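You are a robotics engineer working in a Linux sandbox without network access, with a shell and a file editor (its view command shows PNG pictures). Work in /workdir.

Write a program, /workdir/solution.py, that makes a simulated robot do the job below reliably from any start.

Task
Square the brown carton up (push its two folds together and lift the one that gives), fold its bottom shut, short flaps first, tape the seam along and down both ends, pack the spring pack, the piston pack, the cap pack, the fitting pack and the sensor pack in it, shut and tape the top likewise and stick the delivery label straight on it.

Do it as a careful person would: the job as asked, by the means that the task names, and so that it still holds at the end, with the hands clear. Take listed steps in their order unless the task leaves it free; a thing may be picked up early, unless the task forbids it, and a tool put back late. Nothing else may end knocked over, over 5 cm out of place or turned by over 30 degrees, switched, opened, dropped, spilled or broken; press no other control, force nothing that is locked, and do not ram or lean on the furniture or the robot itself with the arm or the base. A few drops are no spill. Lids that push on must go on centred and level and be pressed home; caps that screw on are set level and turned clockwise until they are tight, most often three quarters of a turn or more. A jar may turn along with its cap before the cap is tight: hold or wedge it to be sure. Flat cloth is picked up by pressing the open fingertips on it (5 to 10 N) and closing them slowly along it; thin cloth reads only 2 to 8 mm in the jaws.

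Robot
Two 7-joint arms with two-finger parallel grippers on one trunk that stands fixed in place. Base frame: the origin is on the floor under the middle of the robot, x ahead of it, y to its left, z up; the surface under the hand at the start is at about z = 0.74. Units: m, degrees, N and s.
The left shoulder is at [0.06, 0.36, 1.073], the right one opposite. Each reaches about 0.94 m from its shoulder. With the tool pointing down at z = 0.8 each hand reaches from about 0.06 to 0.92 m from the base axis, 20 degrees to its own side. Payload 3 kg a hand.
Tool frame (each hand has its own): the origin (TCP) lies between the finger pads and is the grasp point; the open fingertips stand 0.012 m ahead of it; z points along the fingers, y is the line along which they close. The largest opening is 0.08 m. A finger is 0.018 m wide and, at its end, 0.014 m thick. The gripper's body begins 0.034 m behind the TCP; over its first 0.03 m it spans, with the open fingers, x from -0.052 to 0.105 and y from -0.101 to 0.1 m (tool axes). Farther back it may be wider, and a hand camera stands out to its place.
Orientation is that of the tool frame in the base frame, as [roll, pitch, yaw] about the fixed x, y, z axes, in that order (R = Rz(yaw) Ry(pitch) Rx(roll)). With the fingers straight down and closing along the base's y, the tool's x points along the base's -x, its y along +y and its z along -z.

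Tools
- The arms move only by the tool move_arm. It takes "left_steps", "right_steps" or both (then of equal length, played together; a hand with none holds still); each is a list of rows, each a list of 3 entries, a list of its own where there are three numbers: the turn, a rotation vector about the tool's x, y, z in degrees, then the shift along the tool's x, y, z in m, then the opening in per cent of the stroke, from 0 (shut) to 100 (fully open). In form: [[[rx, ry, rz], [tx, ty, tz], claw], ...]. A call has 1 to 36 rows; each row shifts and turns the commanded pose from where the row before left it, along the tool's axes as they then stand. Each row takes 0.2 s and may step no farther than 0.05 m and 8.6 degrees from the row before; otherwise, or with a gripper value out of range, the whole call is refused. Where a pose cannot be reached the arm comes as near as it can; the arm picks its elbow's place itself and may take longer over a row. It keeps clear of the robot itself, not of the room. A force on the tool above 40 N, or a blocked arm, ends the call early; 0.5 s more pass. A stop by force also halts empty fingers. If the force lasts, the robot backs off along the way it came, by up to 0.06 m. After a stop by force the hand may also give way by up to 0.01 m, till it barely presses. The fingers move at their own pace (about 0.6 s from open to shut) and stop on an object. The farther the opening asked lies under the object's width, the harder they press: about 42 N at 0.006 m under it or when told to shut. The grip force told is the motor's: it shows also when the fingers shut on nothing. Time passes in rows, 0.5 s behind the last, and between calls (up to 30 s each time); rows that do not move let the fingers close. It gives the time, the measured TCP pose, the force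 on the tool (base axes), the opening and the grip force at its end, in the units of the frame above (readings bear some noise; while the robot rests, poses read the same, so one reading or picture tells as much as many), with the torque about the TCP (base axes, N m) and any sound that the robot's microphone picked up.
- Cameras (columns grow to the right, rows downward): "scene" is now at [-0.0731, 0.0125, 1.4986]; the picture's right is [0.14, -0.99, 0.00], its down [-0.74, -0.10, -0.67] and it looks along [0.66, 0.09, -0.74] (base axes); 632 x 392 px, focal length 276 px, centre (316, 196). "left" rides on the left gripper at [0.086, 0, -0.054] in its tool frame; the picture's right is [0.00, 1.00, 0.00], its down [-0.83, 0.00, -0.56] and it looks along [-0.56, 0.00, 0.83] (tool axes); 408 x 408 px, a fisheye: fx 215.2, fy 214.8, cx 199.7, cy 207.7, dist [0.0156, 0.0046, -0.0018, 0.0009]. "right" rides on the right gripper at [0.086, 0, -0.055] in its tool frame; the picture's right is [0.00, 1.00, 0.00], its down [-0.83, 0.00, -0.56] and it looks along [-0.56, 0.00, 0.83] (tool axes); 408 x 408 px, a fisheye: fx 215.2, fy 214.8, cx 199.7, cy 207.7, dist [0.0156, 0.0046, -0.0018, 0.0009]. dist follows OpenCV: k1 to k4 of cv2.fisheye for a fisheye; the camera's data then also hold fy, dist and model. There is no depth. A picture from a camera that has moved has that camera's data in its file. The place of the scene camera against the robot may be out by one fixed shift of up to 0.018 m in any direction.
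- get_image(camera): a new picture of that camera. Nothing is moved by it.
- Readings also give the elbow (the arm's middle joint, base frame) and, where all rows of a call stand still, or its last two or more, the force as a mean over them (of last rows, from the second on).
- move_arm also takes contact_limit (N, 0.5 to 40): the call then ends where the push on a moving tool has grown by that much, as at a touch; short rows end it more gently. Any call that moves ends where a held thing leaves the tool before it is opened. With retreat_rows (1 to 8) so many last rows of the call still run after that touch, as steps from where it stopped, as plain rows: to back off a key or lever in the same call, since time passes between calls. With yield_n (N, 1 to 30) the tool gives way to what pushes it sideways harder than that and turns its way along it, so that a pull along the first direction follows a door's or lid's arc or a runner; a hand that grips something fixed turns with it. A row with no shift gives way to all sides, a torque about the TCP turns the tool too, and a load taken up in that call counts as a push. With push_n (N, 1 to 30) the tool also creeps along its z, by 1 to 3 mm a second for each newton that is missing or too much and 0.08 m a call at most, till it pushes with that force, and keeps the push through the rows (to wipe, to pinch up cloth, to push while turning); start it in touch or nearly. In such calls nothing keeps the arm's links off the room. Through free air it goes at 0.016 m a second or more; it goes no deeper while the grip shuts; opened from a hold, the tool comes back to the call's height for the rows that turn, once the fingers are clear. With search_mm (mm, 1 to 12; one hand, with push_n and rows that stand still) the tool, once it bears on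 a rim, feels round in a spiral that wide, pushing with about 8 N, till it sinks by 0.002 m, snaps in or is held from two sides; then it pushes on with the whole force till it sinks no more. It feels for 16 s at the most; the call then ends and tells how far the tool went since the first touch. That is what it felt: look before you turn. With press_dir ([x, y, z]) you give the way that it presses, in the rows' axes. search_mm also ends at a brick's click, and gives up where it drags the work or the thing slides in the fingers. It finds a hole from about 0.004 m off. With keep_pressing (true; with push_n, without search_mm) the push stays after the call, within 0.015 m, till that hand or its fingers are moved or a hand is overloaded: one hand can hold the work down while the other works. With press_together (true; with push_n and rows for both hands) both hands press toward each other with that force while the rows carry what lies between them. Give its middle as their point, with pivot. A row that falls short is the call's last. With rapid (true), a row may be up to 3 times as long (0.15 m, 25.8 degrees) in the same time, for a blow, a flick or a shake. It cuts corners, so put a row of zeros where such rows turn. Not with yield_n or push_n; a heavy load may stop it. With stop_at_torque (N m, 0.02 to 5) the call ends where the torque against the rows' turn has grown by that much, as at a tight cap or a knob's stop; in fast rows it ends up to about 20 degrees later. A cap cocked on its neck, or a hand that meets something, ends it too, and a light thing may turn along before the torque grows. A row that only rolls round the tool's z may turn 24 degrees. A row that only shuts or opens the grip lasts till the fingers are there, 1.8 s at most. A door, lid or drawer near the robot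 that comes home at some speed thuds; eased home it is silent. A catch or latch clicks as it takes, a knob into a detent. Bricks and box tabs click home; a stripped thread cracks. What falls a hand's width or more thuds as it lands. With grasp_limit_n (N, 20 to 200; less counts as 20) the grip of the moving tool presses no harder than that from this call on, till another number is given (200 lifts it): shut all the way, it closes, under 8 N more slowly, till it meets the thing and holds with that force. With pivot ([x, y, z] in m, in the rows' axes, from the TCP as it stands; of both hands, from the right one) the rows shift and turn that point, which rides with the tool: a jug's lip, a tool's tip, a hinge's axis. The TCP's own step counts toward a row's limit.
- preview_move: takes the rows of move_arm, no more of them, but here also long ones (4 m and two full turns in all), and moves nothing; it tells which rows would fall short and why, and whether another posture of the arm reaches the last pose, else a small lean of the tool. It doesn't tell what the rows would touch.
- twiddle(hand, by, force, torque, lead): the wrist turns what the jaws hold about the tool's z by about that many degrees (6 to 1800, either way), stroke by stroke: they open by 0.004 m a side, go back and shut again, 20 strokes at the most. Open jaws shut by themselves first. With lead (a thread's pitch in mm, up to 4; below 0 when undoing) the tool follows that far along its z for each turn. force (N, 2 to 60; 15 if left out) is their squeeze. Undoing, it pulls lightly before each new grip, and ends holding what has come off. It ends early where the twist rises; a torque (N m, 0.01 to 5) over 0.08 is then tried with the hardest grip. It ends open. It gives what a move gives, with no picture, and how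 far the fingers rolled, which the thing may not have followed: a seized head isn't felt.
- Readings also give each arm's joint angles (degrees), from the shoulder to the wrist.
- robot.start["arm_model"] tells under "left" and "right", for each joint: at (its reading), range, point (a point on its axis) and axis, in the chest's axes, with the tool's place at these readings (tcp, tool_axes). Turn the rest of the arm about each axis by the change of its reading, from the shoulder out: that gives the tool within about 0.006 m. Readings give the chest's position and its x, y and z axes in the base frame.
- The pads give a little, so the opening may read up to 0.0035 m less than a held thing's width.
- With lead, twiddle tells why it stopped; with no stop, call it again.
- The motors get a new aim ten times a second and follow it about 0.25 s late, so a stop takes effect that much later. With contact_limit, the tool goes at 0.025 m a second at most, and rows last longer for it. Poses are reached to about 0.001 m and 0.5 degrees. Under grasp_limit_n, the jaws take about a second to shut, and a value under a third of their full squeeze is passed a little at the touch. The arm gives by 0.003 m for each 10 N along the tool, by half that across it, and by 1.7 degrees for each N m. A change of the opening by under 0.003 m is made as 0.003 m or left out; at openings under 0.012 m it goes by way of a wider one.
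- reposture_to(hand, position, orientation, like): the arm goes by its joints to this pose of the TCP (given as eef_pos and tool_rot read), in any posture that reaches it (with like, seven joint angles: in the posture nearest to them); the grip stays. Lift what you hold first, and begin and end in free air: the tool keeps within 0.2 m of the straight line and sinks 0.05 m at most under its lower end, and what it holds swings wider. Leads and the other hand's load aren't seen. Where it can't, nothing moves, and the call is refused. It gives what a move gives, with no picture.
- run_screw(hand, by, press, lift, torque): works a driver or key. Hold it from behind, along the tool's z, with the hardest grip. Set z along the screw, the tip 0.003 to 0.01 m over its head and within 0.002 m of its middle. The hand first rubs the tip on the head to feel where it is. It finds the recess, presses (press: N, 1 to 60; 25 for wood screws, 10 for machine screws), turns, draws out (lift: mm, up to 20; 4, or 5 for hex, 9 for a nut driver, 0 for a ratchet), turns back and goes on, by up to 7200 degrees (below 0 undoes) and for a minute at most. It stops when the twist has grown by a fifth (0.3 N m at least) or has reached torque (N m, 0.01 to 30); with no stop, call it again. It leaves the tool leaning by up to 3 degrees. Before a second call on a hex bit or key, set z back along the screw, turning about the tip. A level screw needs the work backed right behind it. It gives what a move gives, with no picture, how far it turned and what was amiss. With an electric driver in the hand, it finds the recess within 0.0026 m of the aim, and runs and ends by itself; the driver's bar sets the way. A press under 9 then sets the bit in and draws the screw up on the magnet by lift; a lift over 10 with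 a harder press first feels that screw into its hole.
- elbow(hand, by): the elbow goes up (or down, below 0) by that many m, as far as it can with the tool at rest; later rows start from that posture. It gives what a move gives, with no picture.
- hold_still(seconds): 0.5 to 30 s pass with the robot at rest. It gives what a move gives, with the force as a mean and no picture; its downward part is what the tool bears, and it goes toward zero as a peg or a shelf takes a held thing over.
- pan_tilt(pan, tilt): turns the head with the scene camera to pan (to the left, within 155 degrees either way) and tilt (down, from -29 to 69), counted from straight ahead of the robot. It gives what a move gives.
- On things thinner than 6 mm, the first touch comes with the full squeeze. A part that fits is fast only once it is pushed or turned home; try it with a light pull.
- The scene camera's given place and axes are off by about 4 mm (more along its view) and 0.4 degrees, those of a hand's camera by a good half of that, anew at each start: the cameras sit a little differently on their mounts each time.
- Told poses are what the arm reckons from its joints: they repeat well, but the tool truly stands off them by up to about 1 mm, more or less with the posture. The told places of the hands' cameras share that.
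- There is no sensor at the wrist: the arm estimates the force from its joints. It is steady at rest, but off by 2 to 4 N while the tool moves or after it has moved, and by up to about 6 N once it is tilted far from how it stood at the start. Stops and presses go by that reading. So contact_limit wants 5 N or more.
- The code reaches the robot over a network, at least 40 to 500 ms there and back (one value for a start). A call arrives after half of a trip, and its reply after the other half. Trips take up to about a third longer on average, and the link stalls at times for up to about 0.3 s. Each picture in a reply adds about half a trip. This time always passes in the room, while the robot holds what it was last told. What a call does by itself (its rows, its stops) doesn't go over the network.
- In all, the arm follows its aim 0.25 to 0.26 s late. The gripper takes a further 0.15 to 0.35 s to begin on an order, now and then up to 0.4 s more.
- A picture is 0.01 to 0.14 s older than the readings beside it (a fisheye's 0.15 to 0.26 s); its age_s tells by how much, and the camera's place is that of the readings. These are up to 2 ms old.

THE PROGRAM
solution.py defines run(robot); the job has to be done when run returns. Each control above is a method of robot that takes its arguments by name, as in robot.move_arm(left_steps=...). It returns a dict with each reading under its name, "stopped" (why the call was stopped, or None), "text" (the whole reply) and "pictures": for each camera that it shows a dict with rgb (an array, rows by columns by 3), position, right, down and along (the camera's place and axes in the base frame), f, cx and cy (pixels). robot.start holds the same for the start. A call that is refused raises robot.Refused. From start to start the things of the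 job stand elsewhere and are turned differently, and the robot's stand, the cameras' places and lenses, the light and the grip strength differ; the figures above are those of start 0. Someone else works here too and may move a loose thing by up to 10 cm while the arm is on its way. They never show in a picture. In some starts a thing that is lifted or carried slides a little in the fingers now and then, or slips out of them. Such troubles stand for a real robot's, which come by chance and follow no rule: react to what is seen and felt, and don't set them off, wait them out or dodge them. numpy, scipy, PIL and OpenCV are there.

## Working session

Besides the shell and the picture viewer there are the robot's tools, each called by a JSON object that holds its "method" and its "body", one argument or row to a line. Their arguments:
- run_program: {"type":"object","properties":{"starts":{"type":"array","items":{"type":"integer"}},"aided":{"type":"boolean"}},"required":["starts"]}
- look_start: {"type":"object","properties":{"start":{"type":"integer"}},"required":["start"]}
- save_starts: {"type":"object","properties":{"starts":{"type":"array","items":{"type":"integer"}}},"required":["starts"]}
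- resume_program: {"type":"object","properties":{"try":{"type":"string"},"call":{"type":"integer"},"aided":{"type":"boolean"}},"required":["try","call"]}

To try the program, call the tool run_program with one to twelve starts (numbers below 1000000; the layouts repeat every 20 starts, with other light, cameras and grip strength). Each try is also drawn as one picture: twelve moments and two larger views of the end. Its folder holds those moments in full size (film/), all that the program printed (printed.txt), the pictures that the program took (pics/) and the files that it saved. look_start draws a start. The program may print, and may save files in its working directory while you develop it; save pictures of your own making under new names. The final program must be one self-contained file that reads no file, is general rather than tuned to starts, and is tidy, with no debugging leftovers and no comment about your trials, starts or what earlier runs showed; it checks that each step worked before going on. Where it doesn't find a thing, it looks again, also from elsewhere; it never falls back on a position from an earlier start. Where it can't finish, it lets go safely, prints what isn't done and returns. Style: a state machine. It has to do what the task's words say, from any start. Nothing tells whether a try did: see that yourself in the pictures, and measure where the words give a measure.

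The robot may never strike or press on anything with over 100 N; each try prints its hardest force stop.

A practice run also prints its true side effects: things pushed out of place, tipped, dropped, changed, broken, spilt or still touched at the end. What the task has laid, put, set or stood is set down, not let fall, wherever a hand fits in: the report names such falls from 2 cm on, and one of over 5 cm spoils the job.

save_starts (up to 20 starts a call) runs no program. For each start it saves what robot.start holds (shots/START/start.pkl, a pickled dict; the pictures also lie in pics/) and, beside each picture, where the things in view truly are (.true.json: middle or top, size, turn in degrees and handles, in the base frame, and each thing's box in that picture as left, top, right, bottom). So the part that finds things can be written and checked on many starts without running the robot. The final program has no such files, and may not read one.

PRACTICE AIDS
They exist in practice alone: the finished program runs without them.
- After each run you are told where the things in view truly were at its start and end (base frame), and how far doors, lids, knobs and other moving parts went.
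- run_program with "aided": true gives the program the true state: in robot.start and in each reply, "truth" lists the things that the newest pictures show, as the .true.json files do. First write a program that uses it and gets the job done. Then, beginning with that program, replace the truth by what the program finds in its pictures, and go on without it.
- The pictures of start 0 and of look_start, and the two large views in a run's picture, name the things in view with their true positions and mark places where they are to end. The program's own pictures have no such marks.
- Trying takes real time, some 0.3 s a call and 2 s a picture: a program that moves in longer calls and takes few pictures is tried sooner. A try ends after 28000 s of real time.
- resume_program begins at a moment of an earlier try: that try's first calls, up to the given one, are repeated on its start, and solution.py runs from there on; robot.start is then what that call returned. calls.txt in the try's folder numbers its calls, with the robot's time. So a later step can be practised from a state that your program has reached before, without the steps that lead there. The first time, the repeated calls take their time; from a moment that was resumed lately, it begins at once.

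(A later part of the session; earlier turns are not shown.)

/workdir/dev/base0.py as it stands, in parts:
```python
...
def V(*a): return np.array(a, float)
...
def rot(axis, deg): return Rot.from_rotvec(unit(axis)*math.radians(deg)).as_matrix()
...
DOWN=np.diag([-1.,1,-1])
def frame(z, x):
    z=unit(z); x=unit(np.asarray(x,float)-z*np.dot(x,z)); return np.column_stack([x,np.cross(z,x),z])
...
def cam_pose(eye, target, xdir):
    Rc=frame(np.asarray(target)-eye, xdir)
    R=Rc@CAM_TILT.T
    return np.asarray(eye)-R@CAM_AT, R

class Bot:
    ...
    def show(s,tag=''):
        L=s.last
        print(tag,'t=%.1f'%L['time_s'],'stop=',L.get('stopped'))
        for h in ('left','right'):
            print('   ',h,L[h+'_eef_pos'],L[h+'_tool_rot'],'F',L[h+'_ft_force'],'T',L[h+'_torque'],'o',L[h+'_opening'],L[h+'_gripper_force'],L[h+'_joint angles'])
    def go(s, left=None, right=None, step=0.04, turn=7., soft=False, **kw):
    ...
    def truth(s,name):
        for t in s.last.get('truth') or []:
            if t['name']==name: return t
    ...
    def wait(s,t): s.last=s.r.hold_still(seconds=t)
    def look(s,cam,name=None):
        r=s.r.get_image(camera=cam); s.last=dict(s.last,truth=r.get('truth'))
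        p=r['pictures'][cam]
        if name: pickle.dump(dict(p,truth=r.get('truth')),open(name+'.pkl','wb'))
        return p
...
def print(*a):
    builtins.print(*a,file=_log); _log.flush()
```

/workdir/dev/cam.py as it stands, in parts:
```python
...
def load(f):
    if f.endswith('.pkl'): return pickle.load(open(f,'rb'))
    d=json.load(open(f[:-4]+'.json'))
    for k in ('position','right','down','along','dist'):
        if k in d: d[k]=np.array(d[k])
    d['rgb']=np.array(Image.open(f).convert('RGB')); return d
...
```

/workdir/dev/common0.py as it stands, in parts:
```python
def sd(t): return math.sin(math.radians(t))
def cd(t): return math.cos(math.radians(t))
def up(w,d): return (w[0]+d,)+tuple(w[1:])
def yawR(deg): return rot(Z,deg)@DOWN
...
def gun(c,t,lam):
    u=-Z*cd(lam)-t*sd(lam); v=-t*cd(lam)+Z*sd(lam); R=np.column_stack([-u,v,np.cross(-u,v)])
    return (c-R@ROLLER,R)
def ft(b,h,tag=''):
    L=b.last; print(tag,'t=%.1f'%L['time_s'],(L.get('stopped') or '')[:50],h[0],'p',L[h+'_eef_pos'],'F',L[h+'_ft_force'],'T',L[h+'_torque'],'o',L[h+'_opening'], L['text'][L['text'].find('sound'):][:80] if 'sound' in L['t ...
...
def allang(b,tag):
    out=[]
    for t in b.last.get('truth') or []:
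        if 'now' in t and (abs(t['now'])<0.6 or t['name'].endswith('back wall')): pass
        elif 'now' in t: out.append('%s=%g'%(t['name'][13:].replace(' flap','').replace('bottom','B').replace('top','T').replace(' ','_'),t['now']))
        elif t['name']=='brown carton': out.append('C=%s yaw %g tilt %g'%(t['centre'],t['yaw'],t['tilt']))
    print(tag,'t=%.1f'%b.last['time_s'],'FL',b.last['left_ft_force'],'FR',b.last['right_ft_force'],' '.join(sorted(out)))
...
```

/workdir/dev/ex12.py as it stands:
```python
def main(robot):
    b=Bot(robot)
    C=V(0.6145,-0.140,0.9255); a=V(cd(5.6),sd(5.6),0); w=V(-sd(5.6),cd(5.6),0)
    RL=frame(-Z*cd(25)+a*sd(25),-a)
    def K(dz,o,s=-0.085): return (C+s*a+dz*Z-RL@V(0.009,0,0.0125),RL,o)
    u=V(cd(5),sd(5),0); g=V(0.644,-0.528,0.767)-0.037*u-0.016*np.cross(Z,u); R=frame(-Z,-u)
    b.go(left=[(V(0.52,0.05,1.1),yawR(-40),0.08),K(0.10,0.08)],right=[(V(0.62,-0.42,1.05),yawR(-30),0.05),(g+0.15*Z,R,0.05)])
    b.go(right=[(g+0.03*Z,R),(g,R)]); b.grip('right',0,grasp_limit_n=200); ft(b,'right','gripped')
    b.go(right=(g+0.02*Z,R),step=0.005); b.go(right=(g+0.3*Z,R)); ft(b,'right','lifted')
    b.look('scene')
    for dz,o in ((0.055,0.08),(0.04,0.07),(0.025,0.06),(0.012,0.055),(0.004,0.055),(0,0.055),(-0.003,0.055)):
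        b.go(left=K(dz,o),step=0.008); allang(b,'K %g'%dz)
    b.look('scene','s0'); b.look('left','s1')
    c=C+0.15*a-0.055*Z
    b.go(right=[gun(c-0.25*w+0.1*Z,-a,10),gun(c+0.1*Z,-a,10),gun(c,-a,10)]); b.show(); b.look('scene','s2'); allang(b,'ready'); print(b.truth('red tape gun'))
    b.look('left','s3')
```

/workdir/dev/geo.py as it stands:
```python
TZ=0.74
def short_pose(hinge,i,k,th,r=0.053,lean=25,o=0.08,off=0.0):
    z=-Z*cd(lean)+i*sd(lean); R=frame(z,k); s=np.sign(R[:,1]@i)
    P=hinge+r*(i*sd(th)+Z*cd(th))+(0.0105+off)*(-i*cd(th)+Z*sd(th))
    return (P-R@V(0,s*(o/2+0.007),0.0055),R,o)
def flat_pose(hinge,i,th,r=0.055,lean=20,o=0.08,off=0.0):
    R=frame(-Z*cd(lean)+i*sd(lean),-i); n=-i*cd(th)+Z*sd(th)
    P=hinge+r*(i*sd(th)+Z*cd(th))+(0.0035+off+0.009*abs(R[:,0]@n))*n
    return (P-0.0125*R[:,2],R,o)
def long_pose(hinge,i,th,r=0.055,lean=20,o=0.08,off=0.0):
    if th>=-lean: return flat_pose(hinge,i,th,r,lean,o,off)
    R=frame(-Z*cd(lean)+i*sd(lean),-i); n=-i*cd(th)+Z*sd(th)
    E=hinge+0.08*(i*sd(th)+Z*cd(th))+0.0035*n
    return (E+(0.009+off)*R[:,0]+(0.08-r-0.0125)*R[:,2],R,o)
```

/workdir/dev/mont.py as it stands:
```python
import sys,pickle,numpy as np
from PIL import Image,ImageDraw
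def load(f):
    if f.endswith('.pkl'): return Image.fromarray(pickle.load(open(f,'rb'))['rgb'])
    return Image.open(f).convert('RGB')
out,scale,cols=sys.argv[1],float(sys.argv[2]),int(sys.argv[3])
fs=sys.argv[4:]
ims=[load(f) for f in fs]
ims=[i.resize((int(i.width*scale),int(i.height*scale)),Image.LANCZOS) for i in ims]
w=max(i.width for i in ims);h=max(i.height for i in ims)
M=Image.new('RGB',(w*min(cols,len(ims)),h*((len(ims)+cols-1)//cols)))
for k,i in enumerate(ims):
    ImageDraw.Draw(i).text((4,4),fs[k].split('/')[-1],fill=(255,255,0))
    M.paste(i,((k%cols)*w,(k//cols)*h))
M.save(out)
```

```bash
cd /workdir; d=$(./last); echo $d; cat $d/log.txt | cut -c1-260; tail -2 $d/calls.txt; python3 dev/mont.py v/a.png 1 3 $d/s[0-6].pkl
```

```text
/workdir/runs/029_start13
 t=250.5 stop= None
    left [0.533, -0.1495, 0.9383] [-179.8, 25.2, -174.3] F [1.9, 0.3, 20.7] T [0.13, 0.07, -0.41] o 0.0541 0.1 [16.9, 35.3, 39.3, 100.6, -58.7, 50.5, 92.7]
    right [0.7812, -0.1219, 1.0528] [91.3, -84.8, -175.7] F [2.1, -0.7, -5.0] T [-0.42, -0.04, 0.6] o 0.0221 21.9 [-10.9, 50.7, 20.9, 71.4, 74.6, 84.5, 55.7]
ready t=250.5 FL [1.9, 0.3, 20.7] FR [2.1, -0.7, -5.0] C=[0.622, -0.222, 0.871] yaw 6 tilt 90 back_B=90.3 front_B=90.3 left_B=90 left_wall=89.9 right_B=90 right_wall=89.9
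{'name': 'red tape gun', 'centre': [0.8, -0.109, 1.019], 'size': [0.307, 0.125, 0.058], 'yaw': 80.0, 'tilt': 108, 'foot_top_z': [0.859, 1.179], 'handles': [[0.778, -0.139, 1.106]]}
wall 0.14 t=252.1  r p [0.7713, -0.1225, 1.0531] F [1.9, -0.3, -3.1] T [-0.59, -0.04, 0.69] o 0.0221 
wall 0.135 t=253.1  r p [0.7664, -0.1234, 1.0532] F [3.0, -0.3, -4.3] T [-0.42, -0.04, 0.81] o 0.0221 
wall 0.13 t=254.1  r p [0.7621, -0.124, 1.0528] F [5.4, 0.0, -5.8] T [-0.26, -0.74, 0.48] o 0.0221 
wall 0.125 t=255.1  r p [0.7577, -0.1241, 1.0531] F [5.2, 0.0, -5.1] T [-0.22, -0.71, 0.4] o 0.0224 
{'name': 'red tape gun', 'centre': [0.779, -0.111, 1.02], 'size': [0.307, 0.125, 0.058], 'yaw': 71.0, 'tilt': 107, 'foot_top_z': [0.858, 1.182], 'handles': [[0.752, -0.142, 1.106]]}
pressed t=255.1 FL [1.8, 1.8, 21.2] FR [5.2, 0.0, -5.1] C=[0.622, -0.222, 0.871] yaw 6 tilt 90 back_B=90.3 front_B=90.3 left_B=90 left_wall=89.9 right_wall=89.9
up -0.04 t=256.6  r p [0.7578, -0.1244, 1.0676] F [4.3, -1.1, -6.8] T [-0.19, -0.58, 0.17] o 0.0224 
up -0.02 t=258.0  r p [0.7574, -0.1249, 1.0883] F [3.6, 0.0, -5.2] T [-0.37, -0.47, 0.32] o 0.0224 
up -0.005 t=259.2  r p [0.7562, -0.1248, 1.1032] F [2.3, -0.7, -2.4] T [-0.33, -0.42, 0.53] o 0.0224 
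top t=259.2 FL [2.0, 1.2, 21.2] FR [2.3, -0.7, -2.4] C=[0.622, -0.222, 0.871] yaw 6 tilt 90 back_B=90.3 back_T=0.7 front_B=90.3 left_B=90 left_wall=89.9 right_B=90
time_s: 259.2
left_eef_pos: [0.5329, -0.1496, 0.9383]
left_tool_rot: [-179.9, 25.2, -174.3]
left_ft_force: [2.0, 1.2, 21.2]
left_torque: [0.09, 0.06, -0.44]
left_opening: 0.0544
left_gripper_force: 0.0
left_joint angles: [16.9, 35.3, 39.3, 100.5, -58.7, 50.6, 92.8]
left_elbow: [0.269, 0.242, 1.2941]
right_eef_pos: [0.7562, -0.1248, 1.1032]
right_tool_rot: [89.9, -84.2, -174.4]
right_ft_force: [2.3, -0.7, -2.4]
right_torque: [-0.33, -0.42, 0.53]
right_opening: 0.0224
right_gripper_force: 22.2
right_joint angles: [-13.4, 41.6, 22.3, 80.1, 76.4, 84.5, 55.6]
right_elbow: [0.3269, -0.391, 1.259]
right joints allow a turn about the tool's z of: [60.0, -270.0]
chest position: [-0.0002, 0.0, 1.0729]
chest axes: [[1.0, 0.0, 0.0002], [0.0, 1.0, -0.0001], [-0.0002, 0.0001, 1.0]]
head pan, tilt: [5.5, 47.0]
[{'name': 'red tape gun', 'centre': [0.777, -0.112, 1.07], 'size': [0.307, 0.125, 0.058], 'yaw': 73.0, 'tilt': 107, 'foot_top_z': [0.908, 1.232], 'handles': [[0.751, -0.142, 1.156]]}]
real 46.45725655555725
155 259.3 s get_image
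156 259.5 s get_image
```

View /workdir/v/a.png

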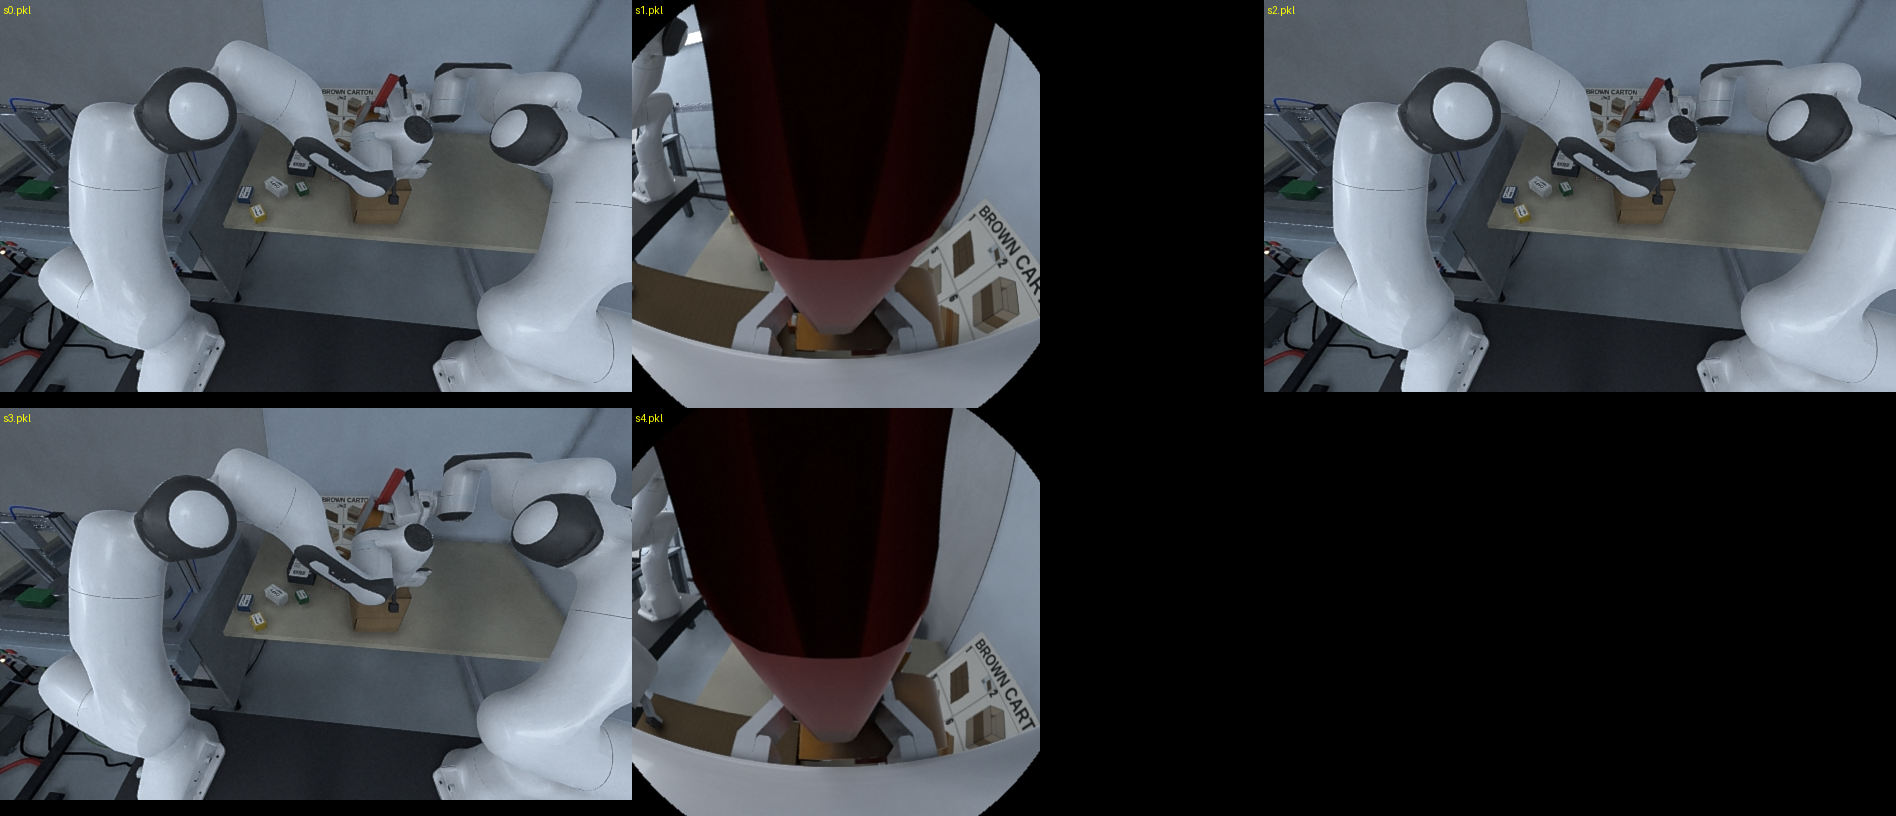

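```bash
cd /workdir; cat > solution.py <<'E'
def run(robot):
    out=[]
    def g(o,**kw):
        r=robot.move_arm(right_steps=[[[0,0,0],[0,0,0],o]]*6,left_steps=[[[0,0,0],[0,0,0],o]]*6,**kw); return r['right_gripper_force'],r['left_gripper_force'],r['right_opening']
    out.append(g(0)); g(30); out.append(g(0,grasp_limit_n=200)); g(30); out.append(g(0,grasp_limit_n=60)); g(30); out.append(g(0,grasp_limit_n=200)); out.append(g(0))
    open('log.txt','w').write(str(out)+'\n')
E
```

```text
(no output)
```

{"method": "run_program", "body": {
  "starts": [0,13,33],
  "aided": true
}}

```text
start 0: the program ran to its end; ended at 21 s after 8 calls; force stops 0; side effects: none; picture: runs/030_start0/film.png
truly, at the start (base frame, m): brown carton middle [0.575, -0.09, 0.742], turned -90.0 degrees; spring pack middle [0.46, 0.203, 0.756], turned -167.0 degrees; brown carton inside top [0.53, -0.09, 0.823], turned -90.0 degrees; piston pack middle [0.478, 0.272, 0.755], turned -2.0 degrees; cap pack middle [0.558, 0.215, 0.761], turned -88.0 degrees; fitting pack middle [0.587, 0.091, 0.755], turned -95.0 degrees; sensor pack middle [0.688, 0.087, 0.758], turned -177.0 degrees; delivery label middle [0.665, 0.215, 0.815], turned -90.0 degrees; brown carton back wall middle [0.575, -0.25, 0.751], turned to 178.0 degrees (shut 90.0, open 0.0); brown carton back bottom flap middle [0.484, -0.25, 0.751], turned to 0.0 degrees (shut 90.0, open 0.0); brown carton front bottom flap middle [0.484, -0.09, 0.742], turned to 0.0 degrees (shut 90.0, open 0.0); label feeder middle [0.691, 0.215, 0.777], turned -90.0 degrees; brown carton back top flap middle [0.666, -0.25, 0.751], turned to 0.0 degrees (shut 90.0, open 0.0); brown carton left bottom flap middle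 [0.488, -0.05, 0.748], turned to 0.0 degrees (shut 90.0, open 0.0); brown carton left wall middle [0.575, -0.05, 0.748], turned to 2.0 degrees (shut 90.0, open 0.0); brown carton front top flap middle [0.666, -0.09, 0.742], turned to 0.0 degrees (shut 90.0, open 0.0)
truly, at the end (base frame, m): brown carton middle [0.575, -0.09, 0.742], turned -90.0 degrees; spring pack middle [0.46, 0.203, 0.756], turned -167.0 degrees; brown carton inside top [0.53, -0.09, 0.823], turned -90.0 degrees; piston pack middle [0.478, 0.272, 0.755], turned -2.0 degrees; cap pack middle [0.558, 0.215, 0.761], turned -88.0 degrees; fitting pack middle [0.587, 0.091, 0.755], turned -95.0 degrees; sensor pack middle [0.688, 0.087, 0.758], turned -177.0 degrees; delivery label middle [0.665, 0.215, 0.815], turned -90.0 degrees; brown carton back wall middle [0.575, -0.25, 0.751], turned to 178.0 degrees (shut 90.0, open 0.0); brown carton back bottom flap middle [0.484, -0.25, 0.751], turned to 0.0 degrees (shut 90.0, open 0.0); brown carton front bottom flap middle [0.484, -0.09, 0.742], turned to 0.0 degrees (shut 90.0, open 0.0); label feeder middle [0.691, 0.215, 0.777], turned -90.0 degrees; brown carton back top flap middle [0.666, -0.25, 0.751], turned to 0.0 degrees (shut 90.0, open 0.0); brown carton left bottom flap middle [0.488, -0.05, 0.748], turned to 0.0 degrees (shut 90.0, open 0.0); brown carton left wall middle [0.575, -0.05, 0.748], turned to 2.0 degrees (shut 90.0, open 0.0); brown carton front top flap middle [0.666, -0.09, 0.742], turned to 0.0 degrees (shut 90.0, open 0.0)
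truly, parts that move: brown carton back wall turns from 90 (shut) to 0 (open) degrees: 178 at the start, 178 to 178 on the way, 178 at the end; brown carton back bottom flap turns from 90 (shut) to 0 (open) degrees: 0 at the start, 0 to 0 on the way, 0 at the end; brown carton front bottom flap turns from 90 (shut) to 0 (open) degrees: 0 at the start, 0 to 0 on the way, 0 at the end; brown carton back top flap turns from 90 (shut) to 0 (open) degrees: 0 at the start, 0 to 0 on the way, 0 at the end; brown carton left bottom flap turns from 90 (shut) to 0 (open) degrees: 0 at the start, 0 to 0 on the way, 0 at the end; brown carton left wall turns from 90 (shut) to 0 (open) degrees: 2 at the start, 2 to 2 on the way, 2 at the end; brown carton front top flap turns from 90 (shut) to 0 (open) degrees: 0 at the start, 0 to 0 on the way, 0 at the end

start 13: the program ran to its end; ended at 18 s after 8 calls; force stops 0; side effects: none; picture: runs/030_start13/film.png
truly, at the start (base frame, m): brown carton middle [0.536, -0.172, 0.742], turned -85.0 degrees; spring pack middle [0.488, 0.286, 0.756], turned 34.0 degrees; brown carton inside top [0.492, -0.176, 0.823], turned -85.0 degrees; piston pack middle [0.543, 0.091, 0.755], turned 63.0 degrees; cap pack middle [0.629, 0.245, 0.761], turned 54.0 degrees; fitting pack middle [0.634, 0.141, 0.755], turned 30.0 degrees; sensor pack middle [0.735, 0.003, 0.758], turned -82.0 degrees; delivery label middle [0.75, 0.157, 0.815], turned -95.0 degrees; brown carton left wall middle [0.532, -0.132, 0.748], turned to 2.0 degrees (shut 90.0, open 0.0); brown carton left bottom flap middle [0.445, -0.141, 0.748], turned to 0.0 degrees (shut 90.0, open 0.0); brown carton front bottom flap middle [0.445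, -0.181, 0.742], turned to 0.0 degrees (shut 90.0, open 0.0); brown carton left top flap middle [0.62, -0.124, 0.748], turned to 0.0 degrees (shut 90.0, open 0.0); brown carton back wall middle [0.552, -0.331, 0.751], turned to 178.0 degrees (shut 90.0, open 0.0); brown carton back bottom flap middle [0.461, -0.34, 0.751], turned to 0.0 degrees (shut 90.0, open 0.0); brown carton front top flap middle [0.627, -0.163, 0.742], turned to 0.0 degrees (shut 90.0, open 0.0); label feeder middle [0.775, 0.155, 0.777], turned -95.0 degrees
truly, at the end (base frame, m): brown carton middle [0.536, -0.172, 0.742], turned -85.0 degrees; spring pack middle [0.488, 0.286, 0.756], turned 34.0 degrees; brown carton inside top [0.492, -0.176, 0.823], turned -85.0 degrees; piston pack middle [0.543, 0.091, 0.755], turned 63.0 degrees; cap pack middle [0.629, 0.245, 0.761], turned 54.0 degrees; fitting pack middle [0.634, 0.141, 0.755], turned 30.0 degrees; sensor pack middle [0.735, 0.003, 0.758], turned -82.0 degrees; delivery label middle [0.75, 0.157, 0.815], turned -95.0 degrees; brown carton left wall middle [0.532, -0.132, 0.748], turned to 2.0 degrees (shut 90.0, open 0.0); brown carton left bottom flap middle [0.445, -0.141, 0.748], turned to 0.0 degrees (shut 90.0, open 0.0); brown carton front bottom flap middle [0.445, -0.181, 0.742], turned to 0.0 degrees (shut 90.0, open 0.0); brown carton left top flap middle [0.62, -0.124, 0.748], turned to 0.0 degrees (shut 90.0, open 0.0); brown carton back wall middle [0.552, -0.331, 0.751], turned to 178.0 degrees (shut 90.0, open 0.0); brown carton back bottom flap middle [0.461, -0.34, 0.751], turned to 0.0 degrees (shut 90.0, open 0.0); brown carton front top flap middle [0.627, -0.163, 0.742], turned to 0.0 degrees (shut 90.0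, open 0.0); label feeder middle [0.775, 0.155, 0.777], turned -95.0 degrees
truly, parts that move: brown carton left wall turns from 90 (shut) to 0 (open) degrees: 2 at the start, 2 to 2 on the way, 2 at the end; brown carton left bottom flap turns from 90 (shut) to 0 (open) degrees: 0 at the start, 0 to 0 on the way, 0 at the end; brown carton front bottom flap turns from 90 (shut) to 0 (open) degrees: 0 at the start, 0 to 0 on the way, 0 at the end; brown carton left top flap turns from 90 (shut) to 0 (open) degrees: 0 at the start, 0 to 0 on the way, 0 at the end; brown carton back wall turns from 90 (shut) to 0 (open) degrees: 178 at the start, 178 to 178 on the way, 178 at the end; brown carton back bottom flap turns from 90 (shut) to 0 (open) degrees: 0 at the start, 0 to 0 on the way, 0 at the end; brown carton front top flap turns from 90 (shut) to 0 (open) degrees: 0 at the start, 0 to 0 on the way, 0 at the end

start 33: the program ran to its end; ended at 18 s after 8 calls; force stops 0; side effects: none; picture: runs/030_start33/film.png
truly, at the start (base frame, m): brown carton middle [0.536, -0.172, 0.742], turned -85.0 degrees; spring pack middle [0.488, 0.286, 0.756], turned 34.0 degrees; brown carton inside top [0.492, -0.176, 0.823], turned -85.0 degrees; piston pack middle [0.543, 0.091, 0.755], turned 63.0 degrees; cap pack middle [0.629, 0.245, 0.761], turned 54.0 degrees; fitting pack middle [0.634, 0.141, 0.755], turned 30.0 degrees; sensor pack middle [0.735, 0.003, 0.758], turned -82.0 degrees; delivery label middle [0.75, 0.157, 0.815], turned -95.0 degrees; label feeder middle [0.775, 0.155, 0.777], turned -95.0 degrees; brown carton left wall middle [0.532, -0.132, 0.748], turned to 2.0 degrees (shut 90.0, open 0.0); brown carton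 left top flap middle [0.62, -0.124, 0.748], turned to 0.0 degrees (shut 90.0, open 0.0); brown carton front top flap middle [0.627, -0.163, 0.742], turned to 0.0 degrees (shut 90.0, open 0.0); brown carton left bottom flap middle [0.445, -0.141, 0.748], turned to 0.0 degrees (shut 90.0, open 0.0); brown carton front bottom flap middle [0.445, -0.181, 0.742], turned to 0.0 degrees (shut 90.0, open 0.0); brown carton back wall middle [0.552, -0.331, 0.751], turned to 178.0 degrees (shut 90.0, open 0.0); brown carton back top flap middle [0.642, -0.323, 0.751], turned to 0.0 degrees (shut 90.0, open 0.0)
truly, at the end (base frame, m): brown carton middle [0.536, -0.172, 0.742], turned -85.0 degrees; spring pack middle [0.488, 0.286, 0.756], turned 34.0 degrees; brown carton inside top [0.492, -0.176, 0.823], turned -85.0 degrees; piston pack middle [0.543, 0.091, 0.755], turned 63.0 degrees; cap pack middle [0.629, 0.245, 0.761], turned 54.0 degrees; fitting pack middle [0.634, 0.141, 0.755], turned 30.0 degrees; sensor pack middle [0.735, 0.003, 0.758], turned -82.0 degrees; delivery label middle [0.75, 0.157, 0.815], turned -95.0 degrees; label feeder middle [0.775, 0.155, 0.777], turned -95.0 degrees; brown carton left wall middle [0.532, -0.132, 0.748], turned to 2.0 degrees (shut 90.0, open 0.0); brown carton left top flap middle [0.62, -0.124, 0.748], turned to 0.0 degrees (shut 90.0, open 0.0); brown carton front top flap middle [0.627, -0.163, 0.742], turned to 0.0 degrees (shut 90.0, open 0.0); brown carton left bottom flap middle [0.445, -0.141, 0.748], turned to 0.0 degrees (shut 90.0, open 0.0); brown carton front bottom flap middle [0.445, -0.181, 0.742], turned to 0.0 degrees (shut 90.0, open 0.0); brown carton back wall middle [0.552, -0.331, 0.751], turned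 to 178.0 degrees (shut 90.0, open 0.0); brown carton back top flap middle [0.642, -0.323, 0.751], turned to 0.0 degrees (shut 90.0, open 0.0)
truly, parts that move: brown carton left wall turns from 90 (shut) to 0 (open) degrees: 2 at the start, 2 to 2 on the way, 2 at the end; brown carton left top flap turns from 90 (shut) to 0 (open) degrees: 0 at the start, 0 to 0 on the way, 0 at the end; brown carton front top flap turns from 90 (shut) to 0 (open) degrees: 0 at the start, 0 to 0 on the way, 0 at the end; brown carton left bottom flap turns from 90 (shut) to 0 (open) degrees: 0 at the start, 0 to 0 on the way, 0 at the end; brown carton front bottom flap turns from 90 (shut) to 0 (open) degrees: 0 at the start, 0 to 0 on the way, 0 at the end; brown carton back wall turns from 90 (shut) to 0 (open) degrees: 178 at the start, 178 to 178 on the way, 178 at the end; brown carton back top flap turns from 90 (shut) to 0 (open) degrees: 0 at the start, 0 to 0 on the way, 0 at the end
```

```bash
cd /workdir; for d in $(./last 3); do echo $d; cat $d/log.txt; done
```

```text
/workdir/runs/030_start0
[(20.7, 31.8, 0.0), (32.3, 32.9, 0.0), (32.4, 32.7, 0.0), (33.0, 31.9, 0.0), (32.8, 32.2, 0.0)]
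/workdir/runs/030_start13
[(17.5, 14.8, 0.0), (17.4, 16.8, 0.0), (17.3, 17.0, 0.0), (17.3, 17.2, 0.0), (16.7, 17.0, 0.0)]
/workdir/runs/030_start33
[(18.6, 18.5, 0.0), (18.6, 18.7, 0.0), (19.3, 19.2, 0.0), (18.9, 19.4, 0.0), (18.8, 18.5, 0.0)]
```

```bash
cd /workdir
cat >> dev/geo.py <<'E'
def gun2(c,t,lam,droop=18):
    p,R=gun(c,t,lam); return (p,R@rot(Y,-droop))
E
cat > dev/ex13.py <<'E'
def main(robot):
    b=Bot(robot); b.cmd['right'][2]=0; b.cmd['left'][2]=0.055
    C=V(0.6145,-0.1405,0.9255); a=V(cd(5.6),sd(5.6),0); w=V(-sd(5.6),cd(5.6),0)
    RL=frame(-Z*cd(25)+a*sd(25),-a)
    def K(dz,o,s=-0.085): return (C+s*a+dz*Z-RL@V(0.009,0,0.0125),RL,o)
    b.go(left=K(-0.008,0.055),step=0.004)
    c=C+0.15*a-0.055*Z
    p,R=b.cmd['right'][:2]
    b.go(right=[(p-0.08*Z,R),gun2(V(0.66,-0.38,0.88),-a,5),gun2(c-0.15*w+0.01*a,-a,5),gun2(c,-a,5)]); b.look('scene'); allang(b,'ready'); print(b.truth('red tape gun'))
    def G(s,dz,lam): return gun2(C+s*a+dz*Z,-a,lam)
    for s in (0.135,0.130,0.125):
        b.go(right=G(s,-0.055,5),step=0.004); ft(b,'right','wall %g'%s)
    print(b.truth('red tape gun'))
    for dz in (-0.04,-0.02,-0.005):
        b.go(right=G(0.125,dz,5),step=0.006); ft(b,'right','up %g'%dz)
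    for s,dz in ((0.122,0.004),(0.117,0.008),(0.10,0.007),(0.08,0.007),(0.05,0.007)):
        b.go(right=G(s,dz,8),step=0.006); ft(b,'right','top %g'%s)
    b.look('scene','s0'); allang(b,'top'); print(b.truth('red tape gun'))
    b.go(left=[K(0.03,0.055),up(K(0.08,0.055),-0.03*a+0.1*w)]); allang(b,'left off')
    b.go(left=cam_pose(C+0.2*w+0.06*Z+0.02*a,C+0.08*a,w+Z)); b.look('left','s1'); b.look('scene','s2'); allang(b,'looked'); b.show()
    print([t for t in b.last['truth'] if 'tape' in t['name']])
E
cat dev/base0.py dev/common0.py dev/geo.py dev/ex13.py > solution.py
```

```text
(no output)
```

{"method": "resume_program", "body": {
  "try": "028_start13",
  "call": 142,
  "aided": true
}}

```text
start 13: the program ran to its end; ended at 274 s after 19 calls; force stops 0; side effects: sp gun is still touched; picture: runs/031_start13/film.png
truly, at the start (base frame, m): brown carton middle [0.536, -0.172, 0.742], turned -85.0 degrees; spring pack middle [0.488, 0.286, 0.756], turned 34.0 degrees; brown carton inside top [0.492, -0.176, 0.823], turned -85.0 degrees; piston pack middle [0.543, 0.091, 0.755], turned 63.0 degrees; cap pack middle [0.629, 0.245, 0.761], turned 54.0 degrees; fitting pack middle [0.634, 0.141, 0.755], turned 30.0 degrees; sensor pack middle [0.735, 0.003, 0.758], turned -82.0 degrees; delivery label middle [0.75, 0.157, 0.815], turned -95.0 degrees; brown carton left wall middle [0.532, -0.132, 0.748], turned to 2.0 degrees (shut 90.0, open 0.0); brown carton left bottom flap middle [0.445, -0.141, 0.748], turned to 0.0 degrees (shut 90.0, open 0.0); brown carton front bottom flap middle [0.445, -0.181, 0.742], turned to 0.0 degrees (shut 90.0, open 0.0); brown carton left top flap middle [0.62, -0.124, 0.748], turned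 to 0.0 degrees (shut 90.0, open 0.0); brown carton back wall middle [0.552, -0.331, 0.751], turned to 178.0 degrees (shut 90.0, open 0.0); brown carton back bottom flap middle [0.461, -0.34, 0.751], turned to 0.0 degrees (shut 90.0, open 0.0); brown carton front top flap middle [0.627, -0.163, 0.742], turned to 0.0 degrees (shut 90.0, open 0.0); label feeder middle [0.775, 0.155, 0.777], turned -95.0 degrees
truly, at the end (base frame, m): spring pack middle [0.488, 0.286, 0.756], turned 34.0 degrees; brown carton inside top [0.614, -0.14, 0.916], turned 6.0 degrees; piston pack middle [0.58, 0.36, 0.755], turned 0.0 degrees; cap pack middle [0.629, 0.245, 0.761], turned 54.0 degrees; sensor pack middle [0.735, 0.003, 0.758], turned -82.0 degrees; delivery label middle [0.75, 0.157, 0.815], turned -95.0 degrees; red tape gun middle [0.693, -0.13, 1.082], turned 7.0 degrees; brown carton back wall middle [0.606, -0.059, 0.871], turned to 90.1 degrees (shut 90.0, open 0.0); brown carton back bottom flap middle [0.61, -0.099, 0.922], turned to 90.3 degrees (shut 90.0, open 0.0); brown carton back top flap middle [0.606, -0.06, 0.78], turned to 1.1 degrees (shut 90.0, open 0.0); brown carton left bottom flap middle [0.533, -0.148, 0.918], turned to 90.0 degrees (shut 90.0, open 0.0); brown carton front bottom flap middle [0.618, -0.181, 0.922], turned to 90.3 degrees (shut 90.0, open 0.0); brown carton left wall middle [0.493, -0.152, 0.871], turned to 89.9 degrees (shut 90.0, open 0.0); brown carton left top flap middle [0.493, -0.152, 0.784], turned to 0.0 degrees (shut 90.0, open 0.0); label feeder middle [0.775, 0.155, 0.777], turned -95.0 degrees; carton leaflet middle [0.979, -0.107, 0.873], turned -86.0 degrees
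truly, parts that move: brown carton left wall turns from 90 (shut) to 0 (open) degrees: 2 at the start, 2 to 89.9 on the way, 89.9 at the end; brown carton left bottom flap turns from 90 (shut) to 0 (open) degrees: 0 at the start, 0 to 90 on the way, 90 at the end; brown carton front bottom flap turns from 90 (shut) to 0 (open) degrees: 0 at the start, 0 to 90.3 on the way, 90.3 at the end; brown carton left top flap turns from 90 (shut) to 0 (open) degrees: 0 at the start, 0 to 0 on the way, 0 at the end; brown carton back wall turns from 90 (shut) to 0 (open) degrees: 178 at the start, 90.1 to 178 on the way, 90.1 at the end; brown carton back bottom flap turns from 90 (shut) to 0 (open) degrees: 0 at the start, 0 to 90.3 on the way, 90.3 at the end; brown carton front top flap turns from 90 (shut) to 0 (open) degrees: 0 at the start, 0 to 1.6 on the way, 0.8 at the end; brown carton back top flap turns from 90 (shut) to 0 (open) degrees: 1.1 at the start, 0.4 to 1.1 on the way, 1.1 at the end
```

```bash
cd /workdir; d=$(./last); echo $d; cat $d/log.txt | cut -c1-260; tail -2 $d/calls.txt; python3 dev/mont.py v/a.png 1 3 $d/s[0-6].pkl
```

```text
/workdir/runs/031_start13
ready t=250.9 FL [1.6, 1.6, 21.8] FR [0.8, -0.6, -4.1] C=[0.622, -0.223, 0.871] yaw 6 tilt 90 back_B=90.3 front_B=90.3 front_T=1.4 left_B=90 left_wall=89.9 right_wall=89.9
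{'name': 'red tape gun', 'centre': [0.802, -0.12, 1.018], 'size': [0.307, 0.125, 0.058], 'yaw': 6.0, 'tilt': 90, 'foot_top_z': [0.86, 1.177], 'handles': [[0.777, -0.123, 1.11]]}
wall 0.135 t=253.2  r p [0.7667, -0.124, 1.0536] F [1.6, 1.0, -2.9] T [-0.43, 0.08, 0.71] o 0.0221 
wall 0.13 t=254.3  r p [0.763, -0.1237, 1.0531] F [4.1, -0.9, -4.7] T [-0.25, -0.55, 0.51] o 0.0221 
wall 0.125 t=255.3  r p [0.758, -0.1239, 1.0542] F [5.0, 0.7, -5.7] T [-0.13, -0.63, 0.41] o 0.0224 
{'name': 'red tape gun', 'centre': [0.78, -0.122, 1.019], 'size': [0.307, 0.125, 0.058], 'yaw': 5.0, 'tilt': 90, 'foot_top_z': [0.859, 1.18], 'handles': [[0.751, -0.125, 1.11]]}
up -0.04 t=256.5  r p [0.7572, -0.124, 1.0679] F [4.5, -1.1, -6.9] T [-0.07, -0.58, 0.33] o 0.0224 
up -0.02 t=257.9  r p [0.7573, -0.1242, 1.0886] F [3.1, -1.1, -5.7] T [-0.12, -0.51, 0.36] o 0.0224 
up -0.005 t=259.1  r p [0.757, -0.1239, 1.1032] F [3.2, -1.2, -3.3] T [-0.34, -0.62, 0.33] o 0.0224 
top 0.122 t=260.4  r p [0.7447, -0.1256, 1.1131] F [3.6, 0.2, -3.8] T [-0.26, -0.26, 0.58] o 0.0221 
top 0.117 t=261.4  r p [0.7393, -0.1257, 1.117] F [2.2, 0.4, -0.2] T [-0.4, -0.19, 0.38] o 0.0221 
top 0.1 t=262.6  r p [0.7215, -0.1279, 1.1173] F [2.2, 1.0, 2.2] T [-0.37, 0.11, 0.59] o 0.0221 
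top 0.08 t=264.0  r p [0.7019, -0.1299, 1.1172] F [2.3, 0.4, 2.9] T [-0.29, 0.1, 0.65] o 0.0221 
top 0.05 t=265.9  r p [0.6716, -0.1317, 1.1173] F [2.6, -0.6, 1.5] T [-0.28, 0.07, 0.61] o 0.0221 
top t=265.9 FL [2.2, 0.9, 21.0] FR [2.6, -0.6, 1.5] C=[0.622, -0.223, 0.871] yaw 6 tilt 90 back_B=90.3 front_B=90.3 front_T=1.5 left_B=90 left_wall=89.9
{'name': 'red tape gun', 'centre': [0.694, -0.13, 1.082], 'size': [0.307, 0.125, 0.058], 'yaw': 7.0, 'tilt': 90, 'foot_top_z': [0.922, 1.243], 'handles': [[0.664, -0.133, 1.173]]}
left off t=267.5 FL [1.9, -0.3, 0.6] FR [1.6, -0.3, 3.4] C=[0.622, -0.222, 0.871] yaw 6 tilt 90 back_B=90.3 back_T=1.1 front_B=90.3 left_B=90 left_wall=89.9 right_wall=89.9
looked t=273.9 FL [1.0, 2.4, 2.2] FR [0.3, 0.5, 3.4] C=[0.622, -0.222, 0.871] yaw 6 tilt 90 back_B=90.3 back_T=1.1 front_B=90.3 front_T=0.8 left_B=90 left_wall=89.9
 t=273.9 stop= None
    left [0.6304, -0.0169, 0.9169] [53.9, -62.5, 68.5] F [1.0, 2.4, 2.2] T [0.47, 0.05, -0.19] o 0.0554 0.1 [-24.9, 57.7, 51.1, 116.9, 128.7, 63.5, 9.2]
    right [0.6712, -0.1323, 1.1174] [155.6, -70.8, 118.7] F [0.3, 0.5, 3.4] T [-0.33, 0.22, 0.49] o 0.0221 22.0 [-12.5, 18.5, 19.2, 103.7, 70.9, 75.8, 53.2]
[{'name': 'red tape gun', 'centre': [0.693, -0.13, 1.082], 'size': [0.307, 0.125, 0.058], 'yaw': 7.0, 'tilt': 90, 'foot_top_z': [0.922, 1.243], 'handles': [[0.664, -0.133, 1.173]]}]
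real 96.2465832233429
160 274.0 s get_image
161 274.2 s get_image
```

View /workdir/v/a.png

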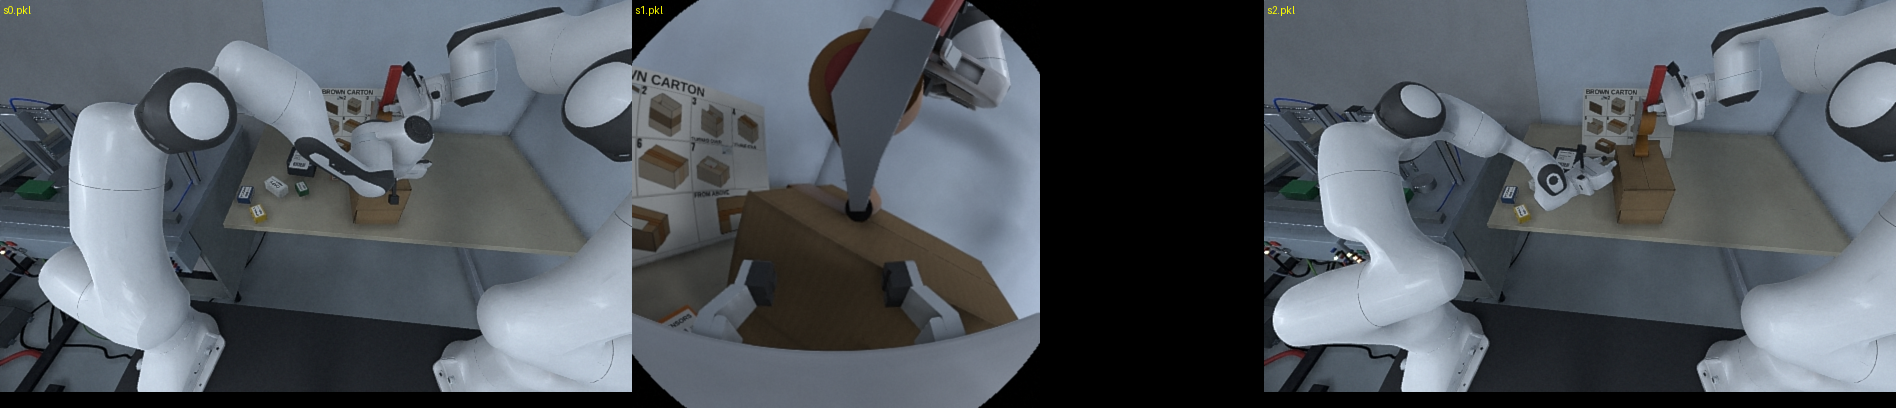

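```bash
cd /workdir; python3 - <<'E'
import pickle,cv2,numpy as np
d='runs/031_start13/'
a=pickle.load(open(d+'s1.pkl','rb'))['rgb'][100:300,80:330]; b=pickle.load(open(d+'s2.pkl','rb'))['rgb'][110:230,330:440]
f=lambda a,s: cv2.resize(np.clip(a*1.6,0,255).astype(np.uint8),None,fx=s,fy=s,interpolation=cv2.INTER_CUBIC)
A=f(a,3); B=f(b,5)
cv2.imwrite('v/a.png',np.hstack([A,B])[...,::-1])
E
```

```text
(no output)
```

View /workdir/v/a.png

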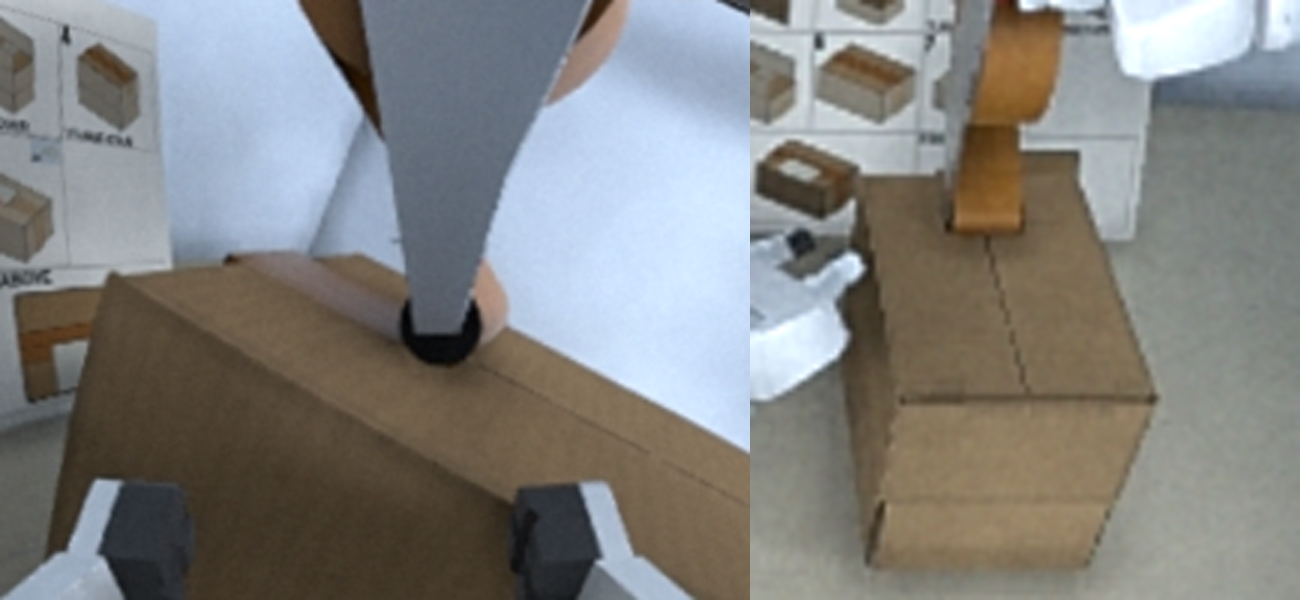

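```bash
cd /workdir
cat > dev/ex14.py <<'E'
def main(robot):
    b=Bot(robot); b.cmd['right'][2]=0; b.cmd['left'][2]=0.08
    C=V(0.6145,-0.1405,0.9255); a=V(cd(5.6),sd(5.6),0); w=V(-sd(5.6),cd(5.6),0)
    def G(s,dz,lam): return gun2(C+s*a+dz*Z,-a,lam)
    b.cmd['right'][:2]=G(0.05,0.007,8)
    def F(off): return long_pose(C+0.08*w+0.02*a-0.0035*Z,-w,90,r=0.025,lean=35,off=off)
    p,R=b.cmd['left'][:2]
    b.go(left=[(p+0.08*w+0.1*Z,R),(p+0.08*w+0.15*Z,DOWN),(p+0.06*w+0.15*Z,yawR(-70)),up(F(0.04),0.05*w),F(0.01)])
    b.go(left=F(-0.007),step=0.005); allang(b,'held')
    for s,dz,lam in ((-0.05,0.007,10),(-0.10,0.007,20),(-0.120,0.007,30),(-0.126,0.004,35),(-0.129,-0.003,40),(-0.129,-0.015,48),(-0.129,-0.035,48),(-0.129,-0.055,48),(-0.129,-0.07,48)):
        b.go(right=G(s,dz,lam),step=0.008,turn=3); ft(b,'right','go %g %g'%(s,dz))
    b.look('scene','s0'); allang(b,'down'); b.show()
    for lam in (42,36,30,24):
        b.go(right=G(-0.129,-0.07,lam),turn=3); ft(b,'right','tilt %g'%lam)
    b.look('scene','s1'); allang(b,'tilted'); print(b.truth('red tape gun'))
    for s in (-0.14,-0.16,-0.19):
        b.go(right=G(s,-0.07,24),step=0.008); ft(b,'right','off %g'%s)
    b.look('scene','s2'); allang(b,'off')
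    b.go(right=gun2(V(0.55,-0.38,0.92),-a,10),step=0.02); ft(b,'right','away'); b.look('scene','s3'); allang(b,'away')
    b.go(left=up(F(0.05),0.1*w)); b.wait(2); b.look('scene','s4'); allang(b,'free')
E
cat dev/base0.py dev/common0.py dev/geo.py dev/ex14.py > solution.py
```

```text
(no output)
```

{"method": "resume_program", "body": {
  "try": "031_start13",
  "call": 161,
  "aided": true
}}

```text
start 13: the program ran to its end; ended at 315 s after 24 calls; force stops 0; side effects: sp carton back bottom is still touched; picture: runs/032_start13/film.png
truly, at the start (base frame, m): brown carton middle [0.536, -0.172, 0.742], turned -85.0 degrees; spring pack middle [0.488, 0.286, 0.756], turned 34.0 degrees; brown carton inside top [0.492, -0.176, 0.823], turned -85.0 degrees; piston pack middle [0.543, 0.091, 0.755], turned 63.0 degrees; cap pack middle [0.629, 0.245, 0.761], turned 54.0 degrees; fitting pack middle [0.634, 0.141, 0.755], turned 30.0 degrees; sensor pack middle [0.735, 0.003, 0.758], turned -82.0 degrees; delivery label middle [0.75, 0.157, 0.815], turned -95.0 degrees; brown carton left wall middle [0.532, -0.132, 0.748], turned to 2.0 degrees (shut 90.0, open 0.0); brown carton left bottom flap middle [0.445, -0.141, 0.748], turned to 0.0 degrees (shut 90.0, open 0.0); brown carton front bottom flap middle [0.445, -0.181, 0.742], turned to 0.0 degrees (shut 90.0, open 0.0); brown carton left top flap middle [0.62, -0.124, 0.748], turned to 0.0 degrees (shut 90.0, open 0.0); brown carton back wall middle [0.552, -0.331, 0.751], turned to 178.0 degrees (shut 90.0, open 0.0); brown carton back bottom flap middle [0.461, -0.34, 0.751], turned to 0.0 degrees (shut 90.0, open 0.0); brown carton front top flap middle [0.627, -0.163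, 0.742], turned to 0.0 degrees (shut 90.0, open 0.0); label feeder middle [0.775, 0.155, 0.777], turned -95.0 degrees
truly, at the end (base frame, m): brown carton middle [0.632, -0.22, 0.871], turned 7.0 degrees; spring pack middle [0.488, 0.286, 0.756], turned 34.0 degrees; brown carton inside top [0.622, -0.139, 0.916], turned 7.0 degrees; piston pack middle [0.58, 0.36, 0.755], turned 0.0 degrees; cap pack middle [0.629, 0.245, 0.761], turned 54.0 degrees; fitting pack middle [0.634, 0.141, 0.755], turned 30.0 degrees; sensor pack middle [0.735, 0.003, 0.758], turned -82.0 degrees; delivery label middle [0.75, 0.157, 0.815], turned -95.0 degrees; brown carton back bottom flap middle [0.617, -0.098, 0.922], turned to 90.2 degrees (shut 90.0, open 0.0); brown carton back wall middle [0.612, -0.058, 0.871], turned to 90.1 degrees (shut 90.0, open 0.0); brown carton front bottom flap middle [0.627, -0.18, 0.922], turned to 90.2 degrees (shut 90.0, open 0.0); brown carton left bottom flap middle [0.541, -0.149, 0.918], turned to 89.9 degrees (shut 90.0, open 0.0); brown carton right wall middle [0.743, -0.124, 0.871], turned to 89.9 degrees (shut 90.0, open 0.0); brown carton back top flap middle [0.612, -0.058, 0.78], turned to 0.3 degrees (shut 90.0, open 0.0); brown carton left wall middle [0.501, -0.154, 0.871], turned to 89.9 degrees (shut 90.0, open 0.0); brown carton front top flap middle [0.632, -0.22, 0.78], turned to 1.2 degrees (shut 90.0, open 0.0)
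truly, parts that move: brown carton left wall turns from 90 (shut) to 0 (open) degrees: 2 at the start, 2 to 89.9 on the way, 89.9 at the end; brown carton left bottom flap turns from 90 (shut) to 0 (open) degrees: 0 at the start, 0 to 90 on the way, 89.9 at the end; brown carton front bottom flap turns from 90 (shut) to 0 (open) degrees: 0 at the start, 0 to 90.3 on the way, 90.2 at the end; brown carton left top flap turns from 90 (shut) to 0 (open) degrees: 0 at the start, 0 to 0 on the way, 0 at the end; brown carton back wall turns from 90 (shut) to 0 (open) degrees: 178 at the start, 90.1 to 178 on the way, 90.1 at the end; brown carton back bottom flap turns from 90 (shut) to 0 (open) degrees: 0 at the start, 0 to 90.3 on the way, 90.2 at the end; brown carton front top flap turns from 90 (shut) to 0 (open) degrees: 0 at the start, 0 to 1.6 on the way, 1.2 at the end; brown carton back top flap turns from 90 (shut) to 0 (open) degrees: 1.1 at the start, 0.3 to 1.1 on the way, 0.3 at the end
```

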